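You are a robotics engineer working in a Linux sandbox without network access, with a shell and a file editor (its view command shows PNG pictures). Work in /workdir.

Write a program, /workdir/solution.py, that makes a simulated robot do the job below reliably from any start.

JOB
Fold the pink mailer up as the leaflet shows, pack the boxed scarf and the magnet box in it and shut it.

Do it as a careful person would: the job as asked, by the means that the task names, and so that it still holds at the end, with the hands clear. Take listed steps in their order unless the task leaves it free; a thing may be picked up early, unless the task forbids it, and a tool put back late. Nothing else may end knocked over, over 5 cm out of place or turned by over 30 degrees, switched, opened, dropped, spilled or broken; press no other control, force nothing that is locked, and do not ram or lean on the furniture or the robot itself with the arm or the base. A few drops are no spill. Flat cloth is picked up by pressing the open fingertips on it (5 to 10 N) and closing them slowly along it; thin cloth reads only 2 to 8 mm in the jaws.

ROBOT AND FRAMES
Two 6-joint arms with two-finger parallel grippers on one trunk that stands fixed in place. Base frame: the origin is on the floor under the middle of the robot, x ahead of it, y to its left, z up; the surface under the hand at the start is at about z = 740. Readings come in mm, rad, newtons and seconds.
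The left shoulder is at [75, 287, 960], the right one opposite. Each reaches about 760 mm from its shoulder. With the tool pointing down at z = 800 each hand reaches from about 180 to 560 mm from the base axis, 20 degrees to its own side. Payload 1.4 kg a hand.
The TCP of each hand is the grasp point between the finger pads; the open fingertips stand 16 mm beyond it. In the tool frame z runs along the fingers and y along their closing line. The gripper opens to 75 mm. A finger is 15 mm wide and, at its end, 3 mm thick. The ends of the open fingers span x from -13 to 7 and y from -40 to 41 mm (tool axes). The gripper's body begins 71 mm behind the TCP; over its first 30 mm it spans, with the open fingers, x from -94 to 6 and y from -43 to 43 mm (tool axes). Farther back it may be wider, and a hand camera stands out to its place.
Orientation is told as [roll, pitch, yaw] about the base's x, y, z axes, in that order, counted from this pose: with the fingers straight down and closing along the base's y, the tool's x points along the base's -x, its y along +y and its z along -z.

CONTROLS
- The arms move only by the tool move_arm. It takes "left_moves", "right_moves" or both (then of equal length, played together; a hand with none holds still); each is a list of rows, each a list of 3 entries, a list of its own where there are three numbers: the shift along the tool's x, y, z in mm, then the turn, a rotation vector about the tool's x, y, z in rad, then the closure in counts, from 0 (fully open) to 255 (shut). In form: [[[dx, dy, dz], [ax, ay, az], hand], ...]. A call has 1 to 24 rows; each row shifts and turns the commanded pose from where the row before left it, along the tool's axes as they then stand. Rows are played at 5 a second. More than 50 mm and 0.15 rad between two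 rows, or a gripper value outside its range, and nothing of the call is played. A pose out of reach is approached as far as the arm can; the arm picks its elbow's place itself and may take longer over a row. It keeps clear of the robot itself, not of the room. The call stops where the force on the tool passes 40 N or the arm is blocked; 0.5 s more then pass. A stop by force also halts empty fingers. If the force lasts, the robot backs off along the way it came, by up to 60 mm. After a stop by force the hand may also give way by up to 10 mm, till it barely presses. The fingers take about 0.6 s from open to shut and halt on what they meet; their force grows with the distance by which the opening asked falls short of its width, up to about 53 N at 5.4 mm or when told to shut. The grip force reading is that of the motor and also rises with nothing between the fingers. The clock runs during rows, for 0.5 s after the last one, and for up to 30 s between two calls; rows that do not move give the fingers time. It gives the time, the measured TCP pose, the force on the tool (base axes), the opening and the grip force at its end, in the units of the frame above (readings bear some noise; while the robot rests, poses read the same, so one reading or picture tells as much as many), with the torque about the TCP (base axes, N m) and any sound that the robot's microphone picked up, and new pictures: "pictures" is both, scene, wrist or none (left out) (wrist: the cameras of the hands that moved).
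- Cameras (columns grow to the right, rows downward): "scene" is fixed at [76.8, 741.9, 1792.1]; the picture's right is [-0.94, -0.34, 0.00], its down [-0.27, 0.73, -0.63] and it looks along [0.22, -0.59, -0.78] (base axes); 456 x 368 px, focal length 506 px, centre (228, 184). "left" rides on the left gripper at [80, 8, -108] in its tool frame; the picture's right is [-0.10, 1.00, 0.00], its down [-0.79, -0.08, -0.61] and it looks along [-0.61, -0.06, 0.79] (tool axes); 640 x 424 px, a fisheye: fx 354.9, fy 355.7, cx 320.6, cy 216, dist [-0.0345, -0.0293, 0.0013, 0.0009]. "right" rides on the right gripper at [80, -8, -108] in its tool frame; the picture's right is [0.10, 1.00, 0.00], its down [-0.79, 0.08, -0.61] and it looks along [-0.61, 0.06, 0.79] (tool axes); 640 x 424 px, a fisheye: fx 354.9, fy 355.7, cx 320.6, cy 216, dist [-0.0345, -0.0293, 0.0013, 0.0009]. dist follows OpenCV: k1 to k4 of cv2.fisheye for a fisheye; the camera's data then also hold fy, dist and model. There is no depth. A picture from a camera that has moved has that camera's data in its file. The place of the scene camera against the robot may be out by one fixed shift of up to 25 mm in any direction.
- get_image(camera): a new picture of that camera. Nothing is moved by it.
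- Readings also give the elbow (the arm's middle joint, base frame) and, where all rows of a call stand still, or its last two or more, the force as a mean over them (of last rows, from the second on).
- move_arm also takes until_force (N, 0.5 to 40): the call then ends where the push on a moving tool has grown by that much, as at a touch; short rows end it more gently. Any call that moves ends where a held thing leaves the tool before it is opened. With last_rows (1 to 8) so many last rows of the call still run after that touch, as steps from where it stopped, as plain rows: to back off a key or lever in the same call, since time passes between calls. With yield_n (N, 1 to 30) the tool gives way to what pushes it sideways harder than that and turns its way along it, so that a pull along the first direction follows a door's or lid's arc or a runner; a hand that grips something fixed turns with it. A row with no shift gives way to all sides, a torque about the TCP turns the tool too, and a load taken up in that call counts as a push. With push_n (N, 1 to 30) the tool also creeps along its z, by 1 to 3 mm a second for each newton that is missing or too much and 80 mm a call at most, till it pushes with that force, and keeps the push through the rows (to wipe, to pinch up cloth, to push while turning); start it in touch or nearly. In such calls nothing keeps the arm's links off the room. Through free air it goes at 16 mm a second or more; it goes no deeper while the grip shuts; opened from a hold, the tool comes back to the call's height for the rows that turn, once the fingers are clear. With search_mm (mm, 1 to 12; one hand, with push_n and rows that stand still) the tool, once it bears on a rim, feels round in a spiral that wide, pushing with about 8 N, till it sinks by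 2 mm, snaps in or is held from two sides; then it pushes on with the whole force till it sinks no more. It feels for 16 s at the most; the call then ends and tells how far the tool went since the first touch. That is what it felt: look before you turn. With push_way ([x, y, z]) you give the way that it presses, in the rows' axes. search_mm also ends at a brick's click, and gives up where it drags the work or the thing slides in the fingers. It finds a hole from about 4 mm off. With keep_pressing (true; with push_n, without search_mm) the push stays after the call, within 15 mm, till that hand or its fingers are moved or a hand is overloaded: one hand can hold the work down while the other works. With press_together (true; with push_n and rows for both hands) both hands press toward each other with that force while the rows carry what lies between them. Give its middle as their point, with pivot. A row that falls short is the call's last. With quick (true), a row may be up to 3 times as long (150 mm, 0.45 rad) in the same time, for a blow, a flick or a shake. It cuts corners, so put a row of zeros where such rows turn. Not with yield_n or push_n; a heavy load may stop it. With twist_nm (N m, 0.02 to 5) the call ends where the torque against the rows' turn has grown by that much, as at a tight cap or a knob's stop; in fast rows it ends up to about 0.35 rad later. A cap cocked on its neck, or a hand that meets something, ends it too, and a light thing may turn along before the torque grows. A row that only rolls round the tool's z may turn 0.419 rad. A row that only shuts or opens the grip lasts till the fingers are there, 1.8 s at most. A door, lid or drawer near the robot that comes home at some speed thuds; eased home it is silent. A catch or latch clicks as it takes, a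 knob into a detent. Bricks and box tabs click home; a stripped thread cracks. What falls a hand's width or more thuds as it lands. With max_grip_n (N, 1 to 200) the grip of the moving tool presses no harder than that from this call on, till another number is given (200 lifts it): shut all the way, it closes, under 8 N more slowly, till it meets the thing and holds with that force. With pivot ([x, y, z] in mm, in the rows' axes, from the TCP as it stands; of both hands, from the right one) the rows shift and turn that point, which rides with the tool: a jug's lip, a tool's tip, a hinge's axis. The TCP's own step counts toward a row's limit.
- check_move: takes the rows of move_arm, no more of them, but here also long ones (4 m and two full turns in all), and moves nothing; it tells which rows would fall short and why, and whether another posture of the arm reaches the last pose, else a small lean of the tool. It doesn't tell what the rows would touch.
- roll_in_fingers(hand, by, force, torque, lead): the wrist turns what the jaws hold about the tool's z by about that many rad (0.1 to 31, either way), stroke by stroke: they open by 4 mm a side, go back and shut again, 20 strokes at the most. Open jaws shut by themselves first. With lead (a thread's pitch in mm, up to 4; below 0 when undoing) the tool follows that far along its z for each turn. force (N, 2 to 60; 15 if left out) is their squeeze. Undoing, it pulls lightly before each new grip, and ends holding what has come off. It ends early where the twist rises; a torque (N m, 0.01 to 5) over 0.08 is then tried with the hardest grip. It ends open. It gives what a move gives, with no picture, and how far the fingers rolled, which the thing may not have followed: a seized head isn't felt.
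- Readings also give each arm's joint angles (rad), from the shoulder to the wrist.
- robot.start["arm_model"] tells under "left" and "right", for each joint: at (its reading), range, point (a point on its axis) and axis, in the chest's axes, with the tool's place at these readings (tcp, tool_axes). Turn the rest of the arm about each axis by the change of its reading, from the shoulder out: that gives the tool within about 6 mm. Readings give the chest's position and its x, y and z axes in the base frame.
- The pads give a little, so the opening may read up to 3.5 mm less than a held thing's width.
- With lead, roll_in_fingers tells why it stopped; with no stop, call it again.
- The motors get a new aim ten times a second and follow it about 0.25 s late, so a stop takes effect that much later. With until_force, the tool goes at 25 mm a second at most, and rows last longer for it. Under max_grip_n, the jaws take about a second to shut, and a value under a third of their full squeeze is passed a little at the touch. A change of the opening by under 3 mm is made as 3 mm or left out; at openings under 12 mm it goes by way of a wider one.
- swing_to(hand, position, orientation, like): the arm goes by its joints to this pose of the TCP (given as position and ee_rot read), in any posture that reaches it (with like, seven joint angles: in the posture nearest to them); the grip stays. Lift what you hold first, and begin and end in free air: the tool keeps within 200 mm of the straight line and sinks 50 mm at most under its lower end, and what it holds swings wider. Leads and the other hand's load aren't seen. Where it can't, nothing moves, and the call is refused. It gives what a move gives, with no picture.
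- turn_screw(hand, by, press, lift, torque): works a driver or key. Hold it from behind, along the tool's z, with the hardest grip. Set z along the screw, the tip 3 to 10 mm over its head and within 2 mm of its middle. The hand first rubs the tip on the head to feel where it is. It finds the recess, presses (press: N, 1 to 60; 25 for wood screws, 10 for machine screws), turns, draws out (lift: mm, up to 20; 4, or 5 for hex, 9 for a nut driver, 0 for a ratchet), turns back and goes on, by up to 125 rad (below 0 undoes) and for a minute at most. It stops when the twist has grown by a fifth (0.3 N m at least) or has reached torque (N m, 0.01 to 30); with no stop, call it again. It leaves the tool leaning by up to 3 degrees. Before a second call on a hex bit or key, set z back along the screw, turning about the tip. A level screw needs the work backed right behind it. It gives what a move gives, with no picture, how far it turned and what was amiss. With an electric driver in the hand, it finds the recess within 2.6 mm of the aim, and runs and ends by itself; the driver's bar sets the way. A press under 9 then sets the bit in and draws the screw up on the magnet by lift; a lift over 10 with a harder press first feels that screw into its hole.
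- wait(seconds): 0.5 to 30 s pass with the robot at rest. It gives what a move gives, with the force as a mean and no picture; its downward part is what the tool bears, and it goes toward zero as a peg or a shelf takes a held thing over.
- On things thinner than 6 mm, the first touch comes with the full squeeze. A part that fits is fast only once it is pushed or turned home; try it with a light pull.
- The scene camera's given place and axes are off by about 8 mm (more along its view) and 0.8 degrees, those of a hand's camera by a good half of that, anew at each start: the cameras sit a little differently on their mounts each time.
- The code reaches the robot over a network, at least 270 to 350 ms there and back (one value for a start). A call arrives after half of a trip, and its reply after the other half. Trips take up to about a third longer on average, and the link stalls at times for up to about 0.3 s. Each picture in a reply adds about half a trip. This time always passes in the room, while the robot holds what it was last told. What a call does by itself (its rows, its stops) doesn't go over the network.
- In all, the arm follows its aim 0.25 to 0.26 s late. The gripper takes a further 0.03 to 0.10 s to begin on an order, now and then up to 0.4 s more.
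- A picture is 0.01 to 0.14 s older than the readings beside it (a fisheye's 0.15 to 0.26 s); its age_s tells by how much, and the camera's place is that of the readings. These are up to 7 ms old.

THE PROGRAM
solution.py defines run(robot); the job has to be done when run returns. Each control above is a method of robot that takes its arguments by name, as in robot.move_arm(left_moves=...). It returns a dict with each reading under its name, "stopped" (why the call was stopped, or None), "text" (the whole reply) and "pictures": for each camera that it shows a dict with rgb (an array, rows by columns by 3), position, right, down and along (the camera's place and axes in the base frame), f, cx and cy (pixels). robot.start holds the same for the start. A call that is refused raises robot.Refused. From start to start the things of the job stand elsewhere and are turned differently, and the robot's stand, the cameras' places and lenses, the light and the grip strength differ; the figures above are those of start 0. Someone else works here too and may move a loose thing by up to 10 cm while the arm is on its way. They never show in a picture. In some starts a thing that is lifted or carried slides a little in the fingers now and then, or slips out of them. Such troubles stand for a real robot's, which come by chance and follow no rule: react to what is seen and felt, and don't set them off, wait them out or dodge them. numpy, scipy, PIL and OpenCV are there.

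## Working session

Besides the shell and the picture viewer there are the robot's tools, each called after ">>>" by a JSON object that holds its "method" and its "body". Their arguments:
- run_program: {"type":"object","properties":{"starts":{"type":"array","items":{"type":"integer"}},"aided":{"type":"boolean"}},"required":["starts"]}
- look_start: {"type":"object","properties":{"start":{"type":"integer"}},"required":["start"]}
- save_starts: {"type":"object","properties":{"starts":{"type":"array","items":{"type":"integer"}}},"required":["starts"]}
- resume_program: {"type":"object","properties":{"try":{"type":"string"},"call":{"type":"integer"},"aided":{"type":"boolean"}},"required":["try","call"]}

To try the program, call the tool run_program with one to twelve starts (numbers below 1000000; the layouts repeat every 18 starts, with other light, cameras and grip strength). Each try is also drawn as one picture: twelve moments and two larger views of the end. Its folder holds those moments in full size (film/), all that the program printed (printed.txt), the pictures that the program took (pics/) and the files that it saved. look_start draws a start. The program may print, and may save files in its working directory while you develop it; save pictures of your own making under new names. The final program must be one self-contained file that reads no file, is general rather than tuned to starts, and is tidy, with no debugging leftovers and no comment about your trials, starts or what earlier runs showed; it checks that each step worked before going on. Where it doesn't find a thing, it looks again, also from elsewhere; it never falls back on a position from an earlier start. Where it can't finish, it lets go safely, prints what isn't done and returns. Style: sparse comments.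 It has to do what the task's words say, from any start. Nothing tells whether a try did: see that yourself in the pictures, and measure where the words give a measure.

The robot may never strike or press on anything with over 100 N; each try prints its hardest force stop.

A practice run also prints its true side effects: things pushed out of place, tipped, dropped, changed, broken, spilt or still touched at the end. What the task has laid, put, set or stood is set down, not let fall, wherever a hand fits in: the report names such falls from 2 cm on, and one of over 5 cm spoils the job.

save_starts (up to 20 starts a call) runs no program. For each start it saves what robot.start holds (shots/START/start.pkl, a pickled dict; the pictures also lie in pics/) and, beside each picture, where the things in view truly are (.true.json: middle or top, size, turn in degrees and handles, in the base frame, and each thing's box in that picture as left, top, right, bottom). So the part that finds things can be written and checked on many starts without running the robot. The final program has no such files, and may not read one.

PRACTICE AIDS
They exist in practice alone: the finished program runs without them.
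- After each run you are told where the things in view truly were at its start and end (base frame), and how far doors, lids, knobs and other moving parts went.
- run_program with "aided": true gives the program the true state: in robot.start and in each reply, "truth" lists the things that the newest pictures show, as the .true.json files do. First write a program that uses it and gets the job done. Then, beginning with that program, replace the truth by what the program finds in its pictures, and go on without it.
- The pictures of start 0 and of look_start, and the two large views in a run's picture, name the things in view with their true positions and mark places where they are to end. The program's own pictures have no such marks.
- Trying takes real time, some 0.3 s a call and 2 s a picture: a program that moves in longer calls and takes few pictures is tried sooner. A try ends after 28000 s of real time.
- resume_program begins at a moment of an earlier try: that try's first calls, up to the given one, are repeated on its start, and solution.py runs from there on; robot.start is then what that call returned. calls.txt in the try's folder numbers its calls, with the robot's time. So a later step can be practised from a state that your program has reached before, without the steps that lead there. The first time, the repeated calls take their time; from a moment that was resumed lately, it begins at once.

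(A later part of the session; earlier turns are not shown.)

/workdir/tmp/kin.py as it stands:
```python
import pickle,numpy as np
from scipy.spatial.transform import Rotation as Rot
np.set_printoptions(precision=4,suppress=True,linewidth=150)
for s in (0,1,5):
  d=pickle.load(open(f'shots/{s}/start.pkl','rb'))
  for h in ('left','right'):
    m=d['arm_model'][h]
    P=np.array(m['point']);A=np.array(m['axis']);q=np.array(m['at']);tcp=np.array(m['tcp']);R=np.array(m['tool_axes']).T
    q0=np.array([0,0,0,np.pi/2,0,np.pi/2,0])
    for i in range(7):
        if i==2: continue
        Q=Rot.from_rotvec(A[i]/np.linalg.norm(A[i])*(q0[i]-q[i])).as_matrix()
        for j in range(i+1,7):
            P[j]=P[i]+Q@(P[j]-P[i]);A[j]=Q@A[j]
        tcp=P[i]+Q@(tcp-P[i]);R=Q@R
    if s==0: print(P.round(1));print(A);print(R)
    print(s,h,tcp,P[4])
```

```bash
cd /workdir && cat dev/rig.py dev/dev.py dev/x9.py
```

```text
TIP = vec(3, 0, 14.5)
UP = vec(0, 0, 1)
STIFFNESS = vec(300, 300, 300, 33, 20, 13) * 1000
TRUNK = vec(-60, -430, 835), vec(175, 430, 890)
MIRROR = np.diag([1.0, -1.0, 1.0, 1.0])
WANDER = np.array([dict(front=2, back=2, tuck=3, fear=2.5, bear=2.5, wing=4).get(c.rstrip('LR'), 1) for c in CREASES])


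class Trouble(Exception):
    pass


def cs(deg):
    return math.cos(math.radians(deg)), math.sin(math.radians(deg))


def tool(point, z, x, at=TIP):
    z = unit(z)
    x = unit(x - z * (z @ x))
    R = np.c_[x, np.cross(z, x), z]
    return frame(R, np.asarray(point, float) - R @ at)


def pose(point, ahead, inward, camera, at=TIP):
    """The tool with its point `at` here, the fingers tipped ahead and inward, the camera on this bearing."""
    z = vec(math.tan(math.radians(ahead)), -math.tan(math.radians(inward)), -1)
    return tool(point, z, vec(*cs(camera), 0), at)


def shifted(T, by):
    return frame(T[:3, :3], T[:3, 3] + by)


def between(A, B, step, turn=0.12):
    w, d = rv(A[:3, :3].T @ B[:3, :3]), B[:3, 3] - A[:3, 3]
    n = max(1, math.ceil(np.linalg.norm(d) / step), math.ceil(np.linalg.norm(w) / turn))
    return [frame(A[:3, :3] @ rm(w * k / n), A[:3, 3] + d * k / n) for k in range(1, n + 1)]


def closure(opening):
    return int(round(255 * (1 - min(max(opening, 0), 75) / 75)))


class Arm:
    """Poses are in the mailer's frame, mirrored for the right arm so that +y is the arm's own side."""

    def __init__(self, rig, name):
        self.rig, self.name, self.s = rig, name, SIDE[name]
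        self.offset = np.zeros(6)
        self.sag = np.zeros(6)
        self.brace = np.zeros(3)
        self.holding = 0
        self.lens = None
        self.seen = False
        self.aim = self.read()
        self.grip = closure(self.opening)

    @property
    def opening(self):
        return self.rig.last[self.name + '_opening']

    @property
    def other(self):
        return self.rig.right if self.s > 0 else self.rig.left

    def crease(self, name):
        return name if name in PANELS else part(name, self.s)

    def angle(self, name):
        return self.rig.angles[self.crease(name)]

    def expect(self, **creases):
        """Note where a move should have left these creases: an angle and its spread for each."""
        for name, (angle, spread) in creases.items():
            self.rig.angles[self.crease(name)], self.rig.spread[self.crease(name)] = angle, spread

    def own(self, T):
        return T if self.s > 0 else MIRROR @ T @ MIRROR

    def read(self):
        last = self.rig.last
        return frame(Rot.from_euler('xyz', last[self.name + '_ee_rot']).as_matrix() @ R0, last[self.name + '_position'])

    def q(self):
        return joints(self.name, self.read())[0]

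    def in_base(self):
        return links(self.name, self.q() + self.offset)[-1]

    def pose(self):
        return self.own(inv(self.rig.mailer) @ self.in_base())

    def tip(self, at=TIP):
        return apply(self.pose(), at)

    def solve(self, T):
        return joints(self.name, self.rig.mailer @ self.own(T))[0] - self.offset

    def slack(self, T):
        U = self.rig.mailer @ self.own(T)
        V = links(self.name, self.solve(T))[-1]
        camera = apply(V, [80, 8 * self.s, -117])
        gap = np.linalg.norm(camera - np.clip(camera, *TRUNK)) - 40
        return min(joints(self.name, U)[1], joints(self.name, V)[1], gap / 150)

    def within_reach(self, T):
        """T itself, or T leaned a little about the fingertip where the arm would pass a limit or meet the trunk."""
        tip = apply(T, TIP)

        def lean(w):
            return frame(rm(w), tip - rm(w) @ tip) @ T
        for _ in range(40):
            slack = self.slack(T)
            if slack > 0.015:
                return T
            T = lean(0.018 * unit([self.slack(lean(w)) - slack + 1e-9 for w in np.eye(3) * .004]))
        raise Trouble(f'the {self.name} arm does not reach {tip.round()}')

    def route(self, poses, step):
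        out, A, self.brace = [], self.aim, np.zeros(3)
        for T in map(self.within_reach, poses):
            q = np.clip(self.solve(T) + self.sag, LIMITS[:, 0] + .01, LIMITS[:, 1] - .01)
            B = links(self.name, q)[-1]
            leg = between(A, B, step)
            if min(joints(self.name, U)[1] for U in leg) < 0:
                q0, leg = joints(self.name, A)[0], [A]
                for t in np.linspace(0, 1, 2 + int(abs(q - q0).max() / .08))[1:]:
                    leg += between(leg[-1], links(self.name, q0 + t * (q - q0))[-1], step)
                leg = leg[1:]
            out.append(leg)
            A = B
        return out

    def go(self, *poses, **how):
        return self.rig.go({self: poses}, **how)

    def settle(self, T, tries=2, **how):
        self.rig.settle({self: T}, tries, **how)

    def set_grip(self, opening, rows=2, **how):
        self.grip = closure(opening)
        return self.rig.play({self: [(self.aim, self.grip)] * rows}, **how)

    def press(self, force, by=(0, 0, 0), rows=6, **how):
        """Push on what lies below with this force while sliding by so much, braced against the joints' give."""
        q = self.q()
        J = np.array([apply(links(self.name, q + d)[-1] - links(self.name, q)[-1], TIP) for d in np.eye(6) * .001]) * 1000
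        before, self.brace = self.brace, J[:, 2] / STIFFNESS @ J * [-.7, -.7, 0] * max(force - 5, 0)
        by = self.rig.mailer[:3, :3] @ (vec(1, self.s, 1) * by) + self.brace - before
        done = self.rig.press({self: by}, force, rows, **how)
        self.holding = force if done and 'keep_pressing' in how else 0
        return done

    def level(self, by):
        """Pressing lets the robot's own aim creep down; take its height from the readings again."""
        self.aim = shifted(self.aim, UP * (self.read()[2, 3] + by - self.aim[2, 3]))

    def resync(self):
        """At rest in free air the hand is where it was told, unless a stop has reset the robot's own aim."""
        gap = inv(self.aim) @ self.read()
        self.rig.gap(self, gap)
        if np.linalg.norm(rv(gap[:3, :3])) > .045 or np.linalg.norm(gap[:3, 3]) > 10:
            self.aim, self.sag = self.read(), np.zeros(6)

    def rise(self, by):
        self.sag, start = np.zeros(6), self.read()[2, 3]
        for _ in range(4):
            path, self.brace = between(self.aim, shifted(self.aim, UP * by - self.brace), 12), np.zeros(3)
            self.rig.play({self: [(T, self.grip) for T in path + path[-1:]]})
            if self.read()[2, 3] > start + 5:
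                break
        self.level(1)


class Rig:
    def __init__(self, robot):
        self.robot, self.last = robot, robot.start
        self.mailer = np.eye(4)
        self.angles = dict.fromkeys(CREASES, 0.0)
        self.spread = dict.fromkeys(CREASES, 1.0)
        self.left, self.right = Arm(self, 'left'), Arm(self, 'right')
        self.arms = (self.left, self.right)
        self.heard = ''
        self.drift = 2

    def go(self, targets, step=30, opening=None, still=0, **how):
        """Take each arm through its poses; opening is one number or one for each pose."""
        legs = {arm: arm.route(poses, step) for arm, poses in targets.items()}
        paths = {}
        for arm, route in legs.items():
            grips = [arm.grip] * len(route) if opening is None else \
                [closure(o) for o in np.broadcast_to(opening, len(route))]
            paths[arm], before = [], arm.grip
            for leg, grip in zip(route, grips):
                paths[arm] += [(T, round(before + (grip - before) * (k + 1) / len(leg))) for k, T in enumerate(leg)]
                before = grip
        n = max(map(len, paths.values())) + still
        return self.play({arm: p + p[-1:] * (n - len(p)) for arm, p in paths.items()}, **how)

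    def settle(self, targets, tries=2, near=1.2, **how):
        """Bring each arm to rest at its pose, making up for sag and friction."""
        targets = {arm: arm.within_reach(T) for arm, T in targets.items()}
        self.go({arm: [T] for arm, T in targets.items()}, still=2, **how)
        for _ in range(tries):
            if all(np.linalg.norm(arm.tip() - apply(T, TIP)) < near for arm, T in targets.items()):
                break
            for arm, T in targets.items():
                arm.sag = np.clip(arm.sag + 0.9 * (arm.solve(T) - arm.q()), -.06, .06)
            self.go({arm: [T] for arm, T in targets.items()}, still=2)

    def set_grips(self, opening, rows=3, **how):
        return self.play({arm: [(arm.aim, closure(opening))] * rows for arm in self.arms}, **how)

    def press(self, shifts, force, rows, **how):
        self.drift = 12
        way = sum(arm.in_base()[:3, :3].T @ -UP for arm in shifts) / len(shifts)
        paths = {arm: [(shifted(arm.aim, by * (k + 1) / rows), arm.grip) for k in range(rows)]
                 for arm, by in shifts.items()}
        return self.play(paths, push_n=force, push_way=unit(way).tolist(), **how)

    def play(self, paths, **how):
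        """Send the rows; False if the robot cut them short."""
        n, first = len(next(iter(paths.values()))), 0
        while first < n:
            rows = {}
            for arm, path in paths.items():
                rows[arm.name + '_moves'] = moves = []
                for T, grip in path[first:first + 24]:
                    T = between(arm.aim, T, 48, .145)[0]
                    d = inv(arm.aim) @ T
                    moves.append([d[:3, 3].tolist(), rv(d[:3, :3]).tolist(), int(grip)])
                    arm.aim, arm.grip = T, grip
            self.last = self.robot.move_arm(**rows, pictures='none', **how)
            text = self.last['text']
            self.heard += ' '.join(line for line in text.split('\n') if line.startswith(('heard', 'sound')))
            short = bool(self.last['stopped']) or 'out of reach' in text or 'would meet' in text
            for arm in paths:
                arm.holding = 0
                if short:
                    arm.aim, arm.brace = arm.read(), np.zeros(3)
                elif 'push_n' in how:
                    arm.level(-how['push_n'] / 3)
            slipped = re.search(r'stopped in row (\d+).*left the tool', text)
            for arm in self.arms:
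                if arm.holding and self.last['stopped']:
                    force, arm.aim, arm.brace = arm.holding, arm.read(), np.zeros(3)
                    arm.press(force / 2, rows=3)
                    arm.press(force, rows=4, keep_pressing=True)
            if short and not slipped:
                return False
            first += int(slipped[1]) if slipped else 24
        return True

    def picture(self, arm):
        return View(self.robot.get_image(camera=arm.name)['pictures'][arm.name])

    def look(self, arm, *mishaps):
        """Bring the mailer's place and folds up to date; mishaps are other angles that the creases may stand at."""
        view, spread = self.picture(arm), vec(*self.spread.values())
        spread = np.minimum(np.hypot(spread, WANDER), np.maximum(spread, 4 * WANDER))
        camera, hidden = inv(self.mailer) @ arm.in_base() @ arm.lens, gripper_mask(view, arm.lens, arm.opening)
        guesses = [{**self.angles, **{arm.crease(c): angle for c, angle in m.items()}} for m in ({}, *mishaps)]
        loose = max(self.drift, 5 if arm.seen else 15)
        fit, self.angles = max(((perceive(view, hidden, camera, vec(*guess.values()), loose, spread), guess)
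                                for guess in guesses), key=lambda pair: pair[0]['score'])
        found = fit['hits'].sum() > max(25, .45 * fit['shown'].sum())
        if found:
            self.fuse(arm, fit['camera'] @ inv(arm.lens))
            self.angles, spread = dict(zip(CREASES, fit['angles'])), np.minimum(spread, 2 * fit['doubt'])
        self.spread, self.fit = dict(zip(CREASES, spread)), fit
        return found

    def fuse(self, arm, hand):
        """Share what a picture told of the hand's place between the mailer's place and the arm's offsets."""
        M, q = self.mailer, arm.q()
        if arm.seen:
            self.drift = max(self.drift, np.linalg.norm((M @ hand - arm.in_base())[:2, 3]) - 6)
        loose = np.radians(vec(.3, .5, .5, .9, .9, .9) if arm.seen else vec(2, 2, 2, 3, 3, 3))

        def place(x):
            return M @ frame(rz(x[2]), [x[0], x[1], 0])

        def misfit(x):
            offset = joints(arm.name, place(x) @ hand)[0] - q
            return np.r_[(offset - arm.offset) / loose, offset / .08, x / (self.drift * vec(1, 1, .35))]

        self.mailer = place(least_squares(misfit, np.zeros(3), diff_step=None).x)
        arm.offset = joints(arm.name, self.mailer @ hand)[0] - q
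        arm.seen, self.drift = True, 3


# ---- development only: truth, logs, resume, replica
import pickle, sys, glob, traceback, os
np.set_printoptions(precision=1, suppress=True, linewidth=170)
TN = {'front wall': 'front', 'back wall': 'back', 'lid': 'lid', 'tuck flap': 'tuck'}
for _a, _b in (('left', 'L'), ('right', 'R')):
    TN.update({_a + ' ' + k: v + _b for k, v in (('front ear', 'fear'), ('back ear', 'bear'), ('outer wall', 'outer'), ('wall top', 'top'), ('inner wall', 'inner'), ('lid wing', 'wing'))})
IDS = {(385, 270): 0, (508, 365): 1, (441, 331): 2, (455, 356): 3, (388, 288): 4, (502, 302): 5, (438, 378): 6, (431, 229): 7, (367, 272): 8, (460, 415): 9, (496, 217): 10, (449, 257): 11, (518, 343): 12, (505, 341): 13, (527, 293): 14, (498, 335): 15, (524, 275): 16, (457, 341): 17}
def start_id(robot):
    for t in robot.start.get('truth', []):
        if t['name'] == 'boxed scarf': return IDS.get((int(t['centre'][0]), int(t['centre'][1])))
def brief(a): return ' '.join(f'{k}{v:.0f}' for k, v in a.items() if abs(v) > 1.5)
def overlay(view, camera, angles, k=2):
    im = cv2.resize(view.rgb[..., ::-1], None, fx=k, fy=k, interpolation=cv2.INTER_CUBIC); S = Sight(view)
    i, local, _, _, pink = S.outline(camera, angles); at = S.place(camera, angles, i, local)[2]
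    for p, c in zip((at + .5) * k - .5, pink): cv2.circle(im, (int(p[0] * 16), int(p[1] * 16)), 20, (255, 0, 0) if c else (0, 120, 255), -1, cv2.LINE_AA, 4)
    return im
class Tap:
    def __init__(s, robot): s.r = robot; s.start = robot.start; s.n = 0; s.Refused = robot.Refused; s.truth = {}; s.things = {}; s.eat(robot.start)
    def eat(s, r):
        if 'sim' in r: s.truth = dict(r['sim']['ang']); s.sim = r['sim']
        for t in r.get('truth', []):
            if 'now' in t: s.truth[TN[t['name'][12:]]] = t['now']
            else: s.things[t['name']] = t
    def __getattr__(s, name):
        f = getattr(s.r, name)
        if not callable(f): return f
        def call(**kw):
            r = f(**kw); s.n += 1; s.eat(r)
            for l in r['text'].split('\n'):
                if l and not l.startswith(('clock', 'left_', 'right_', 'chest', 'left joints', 'right joints', 'stops so far')) and name != 'get_image': print('   !', s.n, l[:200])
            return r
        return call
class Dev(Job):
    AIDED = True
    def __init__(s, robot):
        s.replica = 'sim' in robot.start
        super().__init__(Tap(robot)); s.shots = []; s.states = []; s.id = start_id(robot); s.done = None; s.rng = np.random.default_rng(1)
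        if not s.replica and robot.start['clock'] > 0:
            for f in sorted(glob.glob('/workdir/runs/*/states.pkl'))[::-1]:
                hit = [z for z in pickle.load(open(f, 'rb')) if abs(z['clock'] - robot.start['clock']) < .11 and np.allclose(z['pos'], robot.start['left_position'] + robot.start['right_position'], atol=.6)]
                if hit: s.restore(hit[-1]); print('resumed', f, s.done); break
            else: raise SystemExit('no state')
    def state(s, name):
        return dict(done=name, n=s.robot.n, id=s.id, truth=dict(s.robot.truth), things=s.robot.things, clock=s.last['clock'], pos=s.last['left_position'] + s.last['right_position'],
                    rig=pickle.dumps({k: v for k, v in s.__dict__.items() if k in s.KEEP}), arms=pickle.dumps([{k: v for k, v in a.__dict__.items() if k != 'rig'} for a in s.arms]))
    KEEP = ('bias', 'drift', 'mailer', 'angles', 'heard', 'spread', 'first')
    def restore(s, z):
        s.__dict__.update(pickle.loads(z['rig'])); s.done, s.robot.n, s.id = z['done'], z['n'], z['id']; s.robot.truth = {**z['truth'], **s.robot.truth}; s.robot.things = {**z['things'], **s.robot.things}
        for a, d in zip(s.arms, pickle.loads(z['arms'])): a.__dict__.update(d)
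    def mark(s, name):
        s.last = s.robot.wait(seconds=.5); z = s.state(name); print(f'=== {name} call {s.robot.n} t {s.last["clock"]:.0f}', brief(s.robot.truth or s.angles))
        if s.replica:
            z['sim'] = s.robot.r.dump(); print('   hits', ' '.join(f'{k}={v[0]:.0f}@{v[1]}' for k, v in s.robot.r.hits.items())); s.robot.r.hits.clear(); z['frame'] = len(s.robot.r.film or []); print('   frame', z['frame'])
        s.states.append(z)
    def save(s):
        if not s.replica: pickle.dump(s.states, open('states.pkl', 'wb')); pickle.dump(s.shots, open('shots.pkl', 'wb'))
    def true_mailer(s):
        if s.replica: M = s.robot.sim['M']; return frame(rz(math.degrees(math.atan2(M[1, 0], M[0, 0]))), [*M[:2, 3], 740])
        if 'pink mailer' not in s.robot.things: return s.mailer
        t = s.robot.things['pink mailer']; return frame(rz(t['yaw'] + 90), [*t['centre'][:2], 740])
    def where(s):
        if s.replica: M = s.robot.sim['M']; return f'M {M[:2,3].round()} {math.degrees(math.atan2(M[1,0],M[0,0])):.0f} tilt {math.degrees(math.acos(min(1,M[2,2]))):.0f}'
        t = s.robot.things.get('pink mailer'); return f"M {t['centre'][:2]} {t['yaw']+90:.0f} tilt {t['tilt']}" if t else ''
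    def note(s, arm, text='', pic=True):
        if pic and not s.replica:
            r = s.robot.get_image(camera=arm.name); s.shots.append(dict(n=s.robot.n, arm=arm.name, pic=r['pictures'][arm.name], camera=inv(s.mailer) @ arm.in_base() @ arm.lens, lens=arm.lens, truth=dict(s.robot.truth), note=text, things=dict(s.robot.things)))
        print(f' {s.robot.n}' + (f' f{len(s.robot.r.film)}' if s.replica else ''), f'{arm.name[0]} {text} tip', arm.tip(), 'o', arm.opening, 'g', round(s.last.get(arm.name + '_grip_force')), 'F', s.last[arm.name + '_contact_force'], brief(s.robot.truth), s.where())
    def gap(s, arm, g):
        a, d = np.degrees(np.linalg.norm(rv(g[:3, :3]))), np.linalg.norm(g[:3, 3])
        if a > 2.58 or d > 10: print(f' {s.robot.n} {arm.name[0]} gap {a:.1f} {d:.1f} RESYNC')
    def true_item(s, name):
        if s.replica: M = s.robot.sim['items'][name]; return frame(rz(math.degrees(math.atan2(M[1, 0], M[0, 0]))), M[:3, 3]), math.degrees(math.acos(min(1, M[2, 2])))
        t = s.robot.things.get(name, dict(yaw=0, centre=(0, 0, 0), tilt=0)); return frame(rz(t['yaw']), t['centre']), t['tilt']
    def find(s, arm, name, around, reach):
        if s.replica:
            s.last = s.robot.wait(seconds=.5); sim = s.robot.sim; V = arm.in_base() @ inv(sim['hand'][arm.name]) @ sim['items'][name]
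            U = frame(rz(math.degrees(math.atan2(V[1, 0], V[0, 0]))), V[:3, 3] + UP * ITEMS[name][2] / 2)
            if np.linalg.norm(U[:2, 3] - around[:2]) > reach: U = None
        else:
            pic = s.robot.get_image(camera=arm.name)['pictures'][arm.name]; view = View(pic); camera = arm.in_base() @ arm.lens
            U, q = spot(view, camera, gripper_mask(view, arm.lens, arm.opening), ITEMS[name], around, reach)
            s.shots.append(dict(n=s.robot.n, arm=arm.name, pic=pic, base=camera, lens=arm.lens, opening=arm.opening, item=name, around=around, reach=reach, U=U, q=q, things=dict(s.robot.things), truth=dict(s.robot.truth), camera=inv(s.mailer) @ camera))
            print(f'    q {q:.2f}', end='')
            if q < .42: U = None
        T, tilt = s.true_item(name); yaw = lambda U: round(math.degrees(math.atan2(U[1, 0], U[0, 0])) % 180)
        print(f' {s.robot.n} {arm.name[0]} find {name}', *(() if U is None else (U[:3, 3], yaw(U))), 'true', T[:3, 3], yaw(T), 'tilt', round(tilt), 'in box', apply(inv(s.true_mailer()), T[:3, 3]))
        return U
    def lies_inside(s, arm, name, top):
        if s.replica: return np.linalg.norm(apply(inv(s.true_mailer()), s.true_item(name)[0][:3, 3])[:2]) < 30
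        s.note(arm, 'inside ' + name); return super().lies_inside(arm, name, top)
    def survey(s):
        if s.replica:
            s.mailer = s.true_mailer(); s.go({a: [pose((-30, 110, 110), 10, 15, 180)] for a in s.arms}, still=1)
            for a in s.arms: s.look(a)
        else: super().survey()
    def calibrate(s):
        print('survey', s.mailer[:2, 3], round(math.degrees(math.asin(s.mailer[1, 0]))), s.where()); super().calibrate()
    def picture(s, arm):
        r = s.robot.get_image(camera=arm.name); s.pic = r['pictures'][arm.name]
        s.fresh = {TN[t['name'][12:]]: t['now'] for t in r.get('truth', []) if 'now' in t}
        return View(s.pic)
    def look(s, arm, *mishaps):
        before = arm.tip(); text = ''
        if s.replica:
            s.last = s.robot.wait(seconds=.5); sim = s.robot.sim; s.angles.update(sim['ang']); found = True
            U = inv(s.true_mailer()) @ sim['hand'][arm.name] @ frame(rm(s.rng.normal(size=3) * .003), s.rng.normal(size=3) * .5); s.fuse(arm, U)
        else:
            z = dict(arm=arm.name, camera=inv(s.mailer) @ arm.in_base() @ arm.lens, lens=arm.lens, prior=dict(s.angles), spread=dict(s.spread), drift=s.drift, mishaps=mishaps, opening=arm.opening, by=[f.name for f in traceback.extract_stack()[-4:-1]], mailer=s.mailer, base=arm.in_base() @ arm.lens)
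            found = super().look(arm, *mishaps); r = s.fit
            z.update(n=s.robot.n, pic=s.pic, truth=dict(s.robot.truth), fresh=s.fresh, things=dict(s.robot.things), fit=r, found=found); s.shots.append(z)
            text = f"{r['hits'].sum():.0f}/{r['shown'].sum():.0f}" + ('' if found else ' NOTFOUND')
            bad = {k: v for k, v in s.fresh.items() if abs(v - s.angles[k]) > 5}
            if bad: text += ' WRONG ' + ' '.join(f'{k}{s.angles[k]:.0f}/{v:.0f}' for k, v in bad.items())
            if s.AIDED and s.fresh and s.done in s.LATE and (not found or any(abs(v - s.angles[k]) > 12 for k, v in bad.items())):
                s.angles.update(s.fresh); text += ' FALLBACK'
        print(f' {s.robot.n} {arm.name[0]} look', text, 'tip', arm.tip(), 'moved', arm.tip() - before, brief(s.robot.truth or s.angles), s.where(), '' if s.replica else f'est {s.mailer[:2, 3].round()} {math.degrees(math.asin(s.mailer[1, 0])):.0f}')
        return found
    LATE = ('s_pack', 's_centre', 's_wing1', 's_wing2', 's_tuck', 's_in')
def harness(robot, body, cls=Dev):
    keep = sys.stdout; sys.stdout = open('out.txt', 'w', buffering=1); job = None
    try: job = cls(robot); body(job)
    except BaseException: traceback.print_exc(file=sys.stdout, limit=-4); print(traceback.format_exc()[-300:], file=keep)
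    finally:
        if job: job.save()
        sys.stdout.close(); sys.stdout = keep

def s_survey(j): j.survey(); j.square(nearer_only=True); j.first = int(j.mailer[1, 3] > 5)
def s_back(j): j.back_wall(j.arms[j.first])
def s_front(j):
    j.front_wall(j.arms[j.first])
    if j.replica: preset(j, 83, front=88); preset(j, 83, back=74); preset(j, lid=0)
def s_ears1(j): w = j.arms[j.first]; j.hold_floor(w.other); j.fold_ears(w); j.park(w); j.unhold(w.other)
def s_ears2(j): w = j.arms[j.first].other; j.hold_floor(w.other); j.fold_ears(w, 84)
def s_side1(j): w = j.arms[j.first]; j.fold_side(w.other); j.unhold(w); w.expect(fear=(82, 14)); j.hold_wall(w.other)
def s_side2(j): j.fold_side(j.arms[j.first])
def s_seat(j):
    w = j.arms[j.first]; j.lean_lid(w); j.leave_wall(w.other)
    for a in (w, w.other): j.inspect(a); j.park(a)
def s_pack(j):
    try: j.pack('boxed scarf', CARD); j.pack('magnet box', CARD + 18)
    except Trouble as e:
        print('=== PACK FAILED', e); j.set_grips(60, max_grip_n=200); j.park(*j.arms)
def s_centre(j): j.first = j.arms.index(j.centre())
def s_wing1(j): w = j.arms[j.first].other; j.fold_wing(w)
def s_wing2(j): w = j.arms[j.first]; j.steady(w.other); j.leave_wall(w); j.fold_wing(w)
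def s_tuck(j): w = j.arms[j.first]; j.fold_tuck(w); j.park(w); j.leave_wall(w.other)
def s_in(j):
    w = j.arms[j.first]; j.hold_ridge(w.other)
    for _ in range(2):
        j.tuck_in(w)
        if j.angles['lid'] > 62: break
    j.park(w); j.leave_ridge(w.other); j.robot.wait(seconds=20); j.inspect(w.other); j.park(w.other)
STEPS = [s_survey, s_back, s_front, s_ears1, s_ears2, s_side1, s_side2, s_seat, s_pack, s_centre, s_wing1, s_wing2, s_tuck, s_in]
def body(j, until=None):
    names = [f.__name__ for f in STEPS]
    for f in STEPS[names.index(j.done) + 1 if j.done else 0:]:
        f(j); j.mark(f.__name__)
        if f.__name__ == until: break
def run(robot): harness(robot, body)
```

```bash
cd /workdir && sed -n 268,352p dev/job.py
```

```text
        for _ in range(6):
            if self.angles['front'] < 22:
                self.scoop_ear(arm, -1, lifting)
                self.turn(arm, lifting, 0, 60, 96, 65)
                self.let_go(arm, -1, 40, 15)
            else:
                start = max(self.angles['front'], 50)
                arm.go(pose((-90, 170, 110), 10, 35, 150))
                self.pinch_ear(arm, over(start))
                if self.turn(arm, over, start, 120, 157):
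                    self.robot.wait(seconds=10)
                self.turn(arm, over, 157, 97)
                arm.other.expect(fear=(-20, 10))
                self.let_go(arm, -1, 89, -10)
            if self.angles['front'] > 72:
                self.park(arm)
                self.unhold(arm.other)
                return self.square(slack=24)
        raise Trouble('the front wall would not stay up')

    def hold_floor(self, arm):
        self.hold(arm, -14, 51, 9, 23, 91)

    def sweep_ear(self, arm, end, last):
        def at(angle):
            lean = along([(0, self.angles[WALL[end]]), (40, 86), (100, 86), (160, 78)], angle)[0]
            return pose(ear_point(end, lean, angle, 19, 32, 4.5), *along(SWEEP[end], angle))
        first = min(arm.angle(EAR[end]), 20) - 30
        wide = shifted(at(first), (end * 8, 42, 8))
        arm.go(pose((end * 25, 190, 110), 5, 28, 240), shifted(wide, (0, 20, 55)), wide, opening=0, still=2)
        self.look(arm)
        arm.settle(shifted(at(first), (end * 6, 26, 0)), tries=1, near=3)
        arm.go(*[at(t) for t in span(first, last, 10)], step=12, still=1)
        if last > 150:
            arm.settle(at(last), near=2.5)
            self.robot.wait(seconds=4)
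        self.note(arm, 'swept')
        arm.go(*[at(a) for a in span(last, 60, 14)[1:]])
        arm.go(shifted(at(60), (0, 45, 30)), shifted(at(60), (-10 * end, 65, 75)))
        arm.expect(**{EAR[end]: (70, 27), WALL[end]: (80, 7)})

    def nudge(self, arm, end):
        """Push a wall upright from outside, the back one by the lid's wing."""
        def at(angle):
            if end < 0:
                return pose(ear_point(-1, angle, 0, 42, -12, 4.5), 22, 25, 245)
            F = fold({**self.angles, 'back': angle, 'wingL': arm.angle('wing')})
            return pose(apply(F['wingL'], [176, 113, -3]), -3, 42, 95)
        first = self.angles['back'] - 10 if end > 0 else self.angles['front'] - 22
        arm.go(pose((0, 200, 140), 5, 30, 170), shifted(at(first), (0, 55, 35)), at(first), opening=0, still=1)
        arm.go(*[at(a) for a in span(first, 97, 6)], step=10, still=1)
        self.note(arm, 'nudged', False)
        arm.go(*[at(a) for a in span(97, 68, 6)], shifted(at(68), (0, 55, 35)), step=15)
        arm.expect(**{WALL[end]: (87, 6)})

    def fold_ears(self, arm, upright=0, square=85):
        """Get one side's ears in at right angles, and the front and back walls at least this upright."""
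        swept = []
        for tries in range(12):
            self.inspect(arm)
            ears = [end for end in EAR if arm.angle(EAR[end]) < square - swept.count(end)]
            walls = [end for end in ears[:1] or WALL if self.angles[WALL[end]] < (76 if ears else upright) - tries / 2]
            if walls:
                self.nudge(arm, walls[0])
            elif ears:
                lightly = arm.angle(EAR[ears[0]]) > 60 and ears[0] not in swept
                self.sweep_ear(arm, ears[0], 135 if lightly else 160)
                swept.append(ears[0])
            else:
                return
        raise Trouble('the ears would not stay folded in')

    def lift_side(self, arm):
        for preload in (21, 25, 21, 29, 25, 18, 29, 25, 0):
            if 2 * arm.angle('outer') + arm.angle('top') + arm.angle('inner') > 6:
                return
            if preload:
                self.pry(arm, -6, 214.7, SIDE_LIFT, 22, preload, 56, outer=(0, 2), top=(9, 7), inner=(0, 2))
        raise Trouble('a side would not lift off the table')

    def follow(self, arm, rows, step=10):
        arm.go(*[astride(*row) for row in rows], opening=[row[-1] for row in rows], step=step, still=1)
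        self.note(arm, 'roll', False)

    def raise_side(self, arm):
```

```bash
cd /workdir && cat dev/kin.py dev/cam.py dev/model.py
```

```text
import math
import re
import numpy as np
import cv2
from scipy.optimize import least_squares
from scipy.spatial.transform import Rotation as Rot

R0 = np.diag([-1.0, 1.0, -1.0])
SIDE = {'left': 1, 'right': -1}
LIMITS = np.array([[-2.583, 3.019], [-1.536, 2.059], [0.035, 3.054],
                   [-1.536, 1.536], [0.035, 3.107], [-2.059, 2.059]])
FORE, FORE_UP = math.hypot(245, 60), math.atan2(60, 245)


def vec(*a):
    return np.array(a, float)


def unit(v):
    return np.asarray(v, float) / np.linalg.norm(v)


def rm(v):
    return cv2.Rodrigues(np.asarray(v, float))[0]


def rv(R):
    return Rot.from_matrix(R).as_rotvec()


def rx(deg):
    return rm([math.radians(deg), 0, 0])


def ry(deg):
    return rm([0, math.radians(deg), 0])


def rz(deg):
    return rm([0, 0, math.radians(deg)])


def frame(R=np.eye(3), p=(0, 0, 0)):
    T = np.eye(4)
    T[:3, :3], T[:3, 3] = R, p
    return T


def inv(T):
    return frame(T[:3, :3].T, -T[:3, :3].T @ T[:3, 3])


def apply(T, pts):
    return np.asarray(pts, float) @ T[:3, :3].T + T[:3, 3]


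def links(hand, q):
    """Shoulder, elbow, wrist and wrist-centre points and the tool's pose at these joint angles."""
    s = SIDE[hand]
    R = rm([0, 0, -s * q[0]])
    shoulder = vec(60, 300 * s, 960) + R @ [20, 0, 0]
    R = R @ rm([0, q[1], 0])
    elbow = shoulder + R @ [0, 0, 264]
    R = R @ rm([0, q[2] - math.pi / 2, 0])
    wrist = elbow + R @ [245, 0, 60]
    R = R @ rm([0, q[3], 0])
    centre = wrist + R @ [74, 0, 0]
    R = R @ rm([0, 0, s * (q[4] - math.pi / 2)]) @ rm([-s * q[5], 0, 0]) @ ry(90)
    return shoulder, elbow, wrist, centre, frame(R, centre + R @ [44, 0, 166.3])


def joints(hand, T):
    """Joint angles for a tool pose and their least distance from a limit (below 0: out of reach)."""
    s = SIDE[hand]
    R = T[:3, :3]
    w = T[:3, 3] - R @ [44, 0, 166.3] - [60, 300 * s, 960]
    az = math.atan2(w[1], w[0])
    L = rm([0, 0, -az]) @ R
    z = L[:, 2]
    pitch = math.atan2(-z[2], z[0])
    yaw = math.asin(np.clip(z[1], -1, 1))
    x = (rm([0, pitch, 0]) @ rm([0, 0, yaw])).T @ L[:, 0]
    roll = math.atan2(x[1], -x[2])
    r = math.hypot(w[0], w[1]) - 20 - 74 * math.cos(pitch)
    h = w[2] + 74 * math.sin(pitch)
    d = math.hypot(r, h)
    c = (d * d - 264 ** 2 - FORE ** 2) / (2 * 264 * FORE)
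    bend = math.acos(np.clip(c, -1, 1))
    q1 = math.atan2(r, h) - math.atan2(FORE * math.sin(bend), 264 + FORE * math.cos(bend))
    q2 = bend + FORE_UP
    q = vec(-s * az, q1, q2, pitch - q1 - q2 + math.pi / 2, math.pi / 2 + s * yaw, -s * roll)
    slack = min((q - LIMITS[:, 0]).min(), (LIMITS[:, 1] - q).min(), (508 - d) / 100)
    return q, slack


class View:
    """A picture with its lens and its place as the robot reads it."""

    def __init__(self, pic):
        self.rgb = np.asarray(pic['rgb'])
        self.f = vec(pic['f'], pic.get('fy', pic['f']))
        self.c = vec(pic['cx'], pic['cy'])
        self.dist = pic.get('dist') if pic.get('model') == 'fisheye' else None
        u, _, vt = np.linalg.svd(np.c_[pic['right'], pic['down'], pic['along']])
        self.pose = frame(u @ vt, pic['position'])

    def bend(self, t):
        k, u = self.dist, t * t
        return t * (1 + u * (k[0] + u * (k[1] + u * (k[2] + u * k[3]))))

    def project(self, p):
        if self.dist is None:
            return p[..., :2] / np.maximum(p[..., 2:], 1) * self.f + self.c
        r = np.hypot(p[..., 0], p[..., 1]) + 1e-9
        t = np.minimum(np.arctan2(r, p[..., 2]), 1.45)
        return p[..., :2] * (self.bend(t) / r)[..., None] * self.f + self.c

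    def rays(self, px):
        m = (np.asarray(px, float) - self.c) / self.f
        if self.dist is None:
            d = np.concatenate([m, np.ones_like(m[..., :1])], -1)
            return d / np.linalg.norm(d, axis=-1, keepdims=True)
        r = np.hypot(m[..., 0], m[..., 1]) + 1e-9
        grid = np.linspace(0, 1.45, 600)
        t = np.interp(r, self.bend(grid), grid)
        return np.concatenate([m * (np.sin(t) / r)[..., None], np.cos(t)[..., None]], -1)


# The mailer's die line in its own frame: origin under the middle of the floor panel, x toward the lid.
CARD = 2.7
TABLE = 740.0
WALL_X, WALL_Y, WALL_H, TOP_W, INNER_H = 54.0, 88.0, 61.3, 7.0, 58.4
EAR_Y, WING_Y, LID_L, TUCK_L = 85.3, 77.5, 104.4, 54.3


def die_line():
    """name: (parent, point on the crease, crease axis, outline); a third number 1 starts a cut edge."""
    notch = [(-114.3 + 10.5 * math.sin(a), -10.5 * math.cos(a), 1) for a in np.linspace(0, math.pi, 7)]
    corner = [(259, 71.6, 1), (266.5, 67.3, 1), (272, 61, 1), (274, 55, 1)]
    panels = {
        'floor': (None, (0, 0), (1, 0), [(-54, -88, 0), (54, -88, 0), (54, 88, 0), (-54, 88, 0)]),
        'front': ('floor', (-54, 0), (0, 1),
                  [(-54, -85.3, 0), (-54, 85.3, 0), (-114.3, 85.3, 1)] + notch[::-1] + [(-114.3, -85.3, 0)]),
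        'back': ('floor', (54, 0), (0, -1), [(54, -85.3, 0), (115.3, -85.3, 0), (115.3, 85.3, 0), (54, 85.3, 0)]),
        'lid': ('back', (115.3, 0), (0, -1), [(115.3, -77.5, 0), (219.7, -77.5, 0), (219.7, 77.5, 0), (115.3, 77.5, 0)]),
        'tuck': ('lid', (219.7, 0), (0, -1),
                 [(219.7, -72.3, 1)] + [(x, -y, c) for x, y, c in corner] + corner[::-1] + [(219.7, 72.3, 0)])}
    half = {
        'fear': ('front', 85.3, [(-57, 85.3, 1), (-57, 130.5, 1), (-61, 134.5, 1), (-96.5, 134.5, 1), (-110.8, 110, 1),
                                 (-112.5, 85.3, 0)]),
        'bear': ('back', 85.3, [(57, 85.3, 1), (57, 130.5, 1), (61, 134.5, 1), (97.2, 134.5, 1), (111.3, 110, 1),
                                (112.8, 85.3, 0)]),
        'outer': ('floor', 88, [(-55.3, 88, 1), (-55.3, 149.3, 0), (55.3, 149.3, 1), (55.3, 88, 0)]),
        'top': ('outer', 149.3, [(-51.4, 149.3, 1), (-51.1, 156.3, 0), (51.1, 156.3, 1), (51.4, 149.3, 0)]),
        'inner': ('top', 156.3, [(-51.1, 156.3, 1), (-48.3, 214.7, 1), (-39, 214.7, 0), (-17, 214.7, 1), (17, 214.7, 0),
                                 (39, 214.7, 1), (48.3, 214.7, 1), (51.1, 156.3, 0)]),
        'wing': ('lid', 77.5, [(117.3, 77.5, 0), (119.7, 88.3, 1), (125.2, 98.6, 1), (136, 110.5, 1), (149.4, 121, 1),
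                               (161.8, 128.7, 1), (194.5, 128.7, 1), (212.6, 77.5, 0)])}
    for s in (1, -1):
        for name, (parent, y, outline) in half.items():
            panels[part(name, s)] = (part(parent, s) if parent in half else parent, (0, s * y), (s, 0),
                                     [(a, s * b, c) for a, b, c in outline])
    return panels


def part(name, s):
    return name + ('L' if s > 0 else 'R')


PANELS = die_line()
CREASES = [n for n in PANELS if n != 'floor']


def fold(angles):
    """Each panel's move from the flat blank to these crease angles (degrees)."""
    out = {'floor': np.eye(4)}
    for name in CREASES:
        parent, at, axis, _ = PANELS[name]
        R, p = rm(vec(*axis, 0) * math.radians(angles.get(name, 0))), vec(*at, CARD / 2)
        out[name] = out[parent] @ frame(R, p - R @ p)
    return out
```

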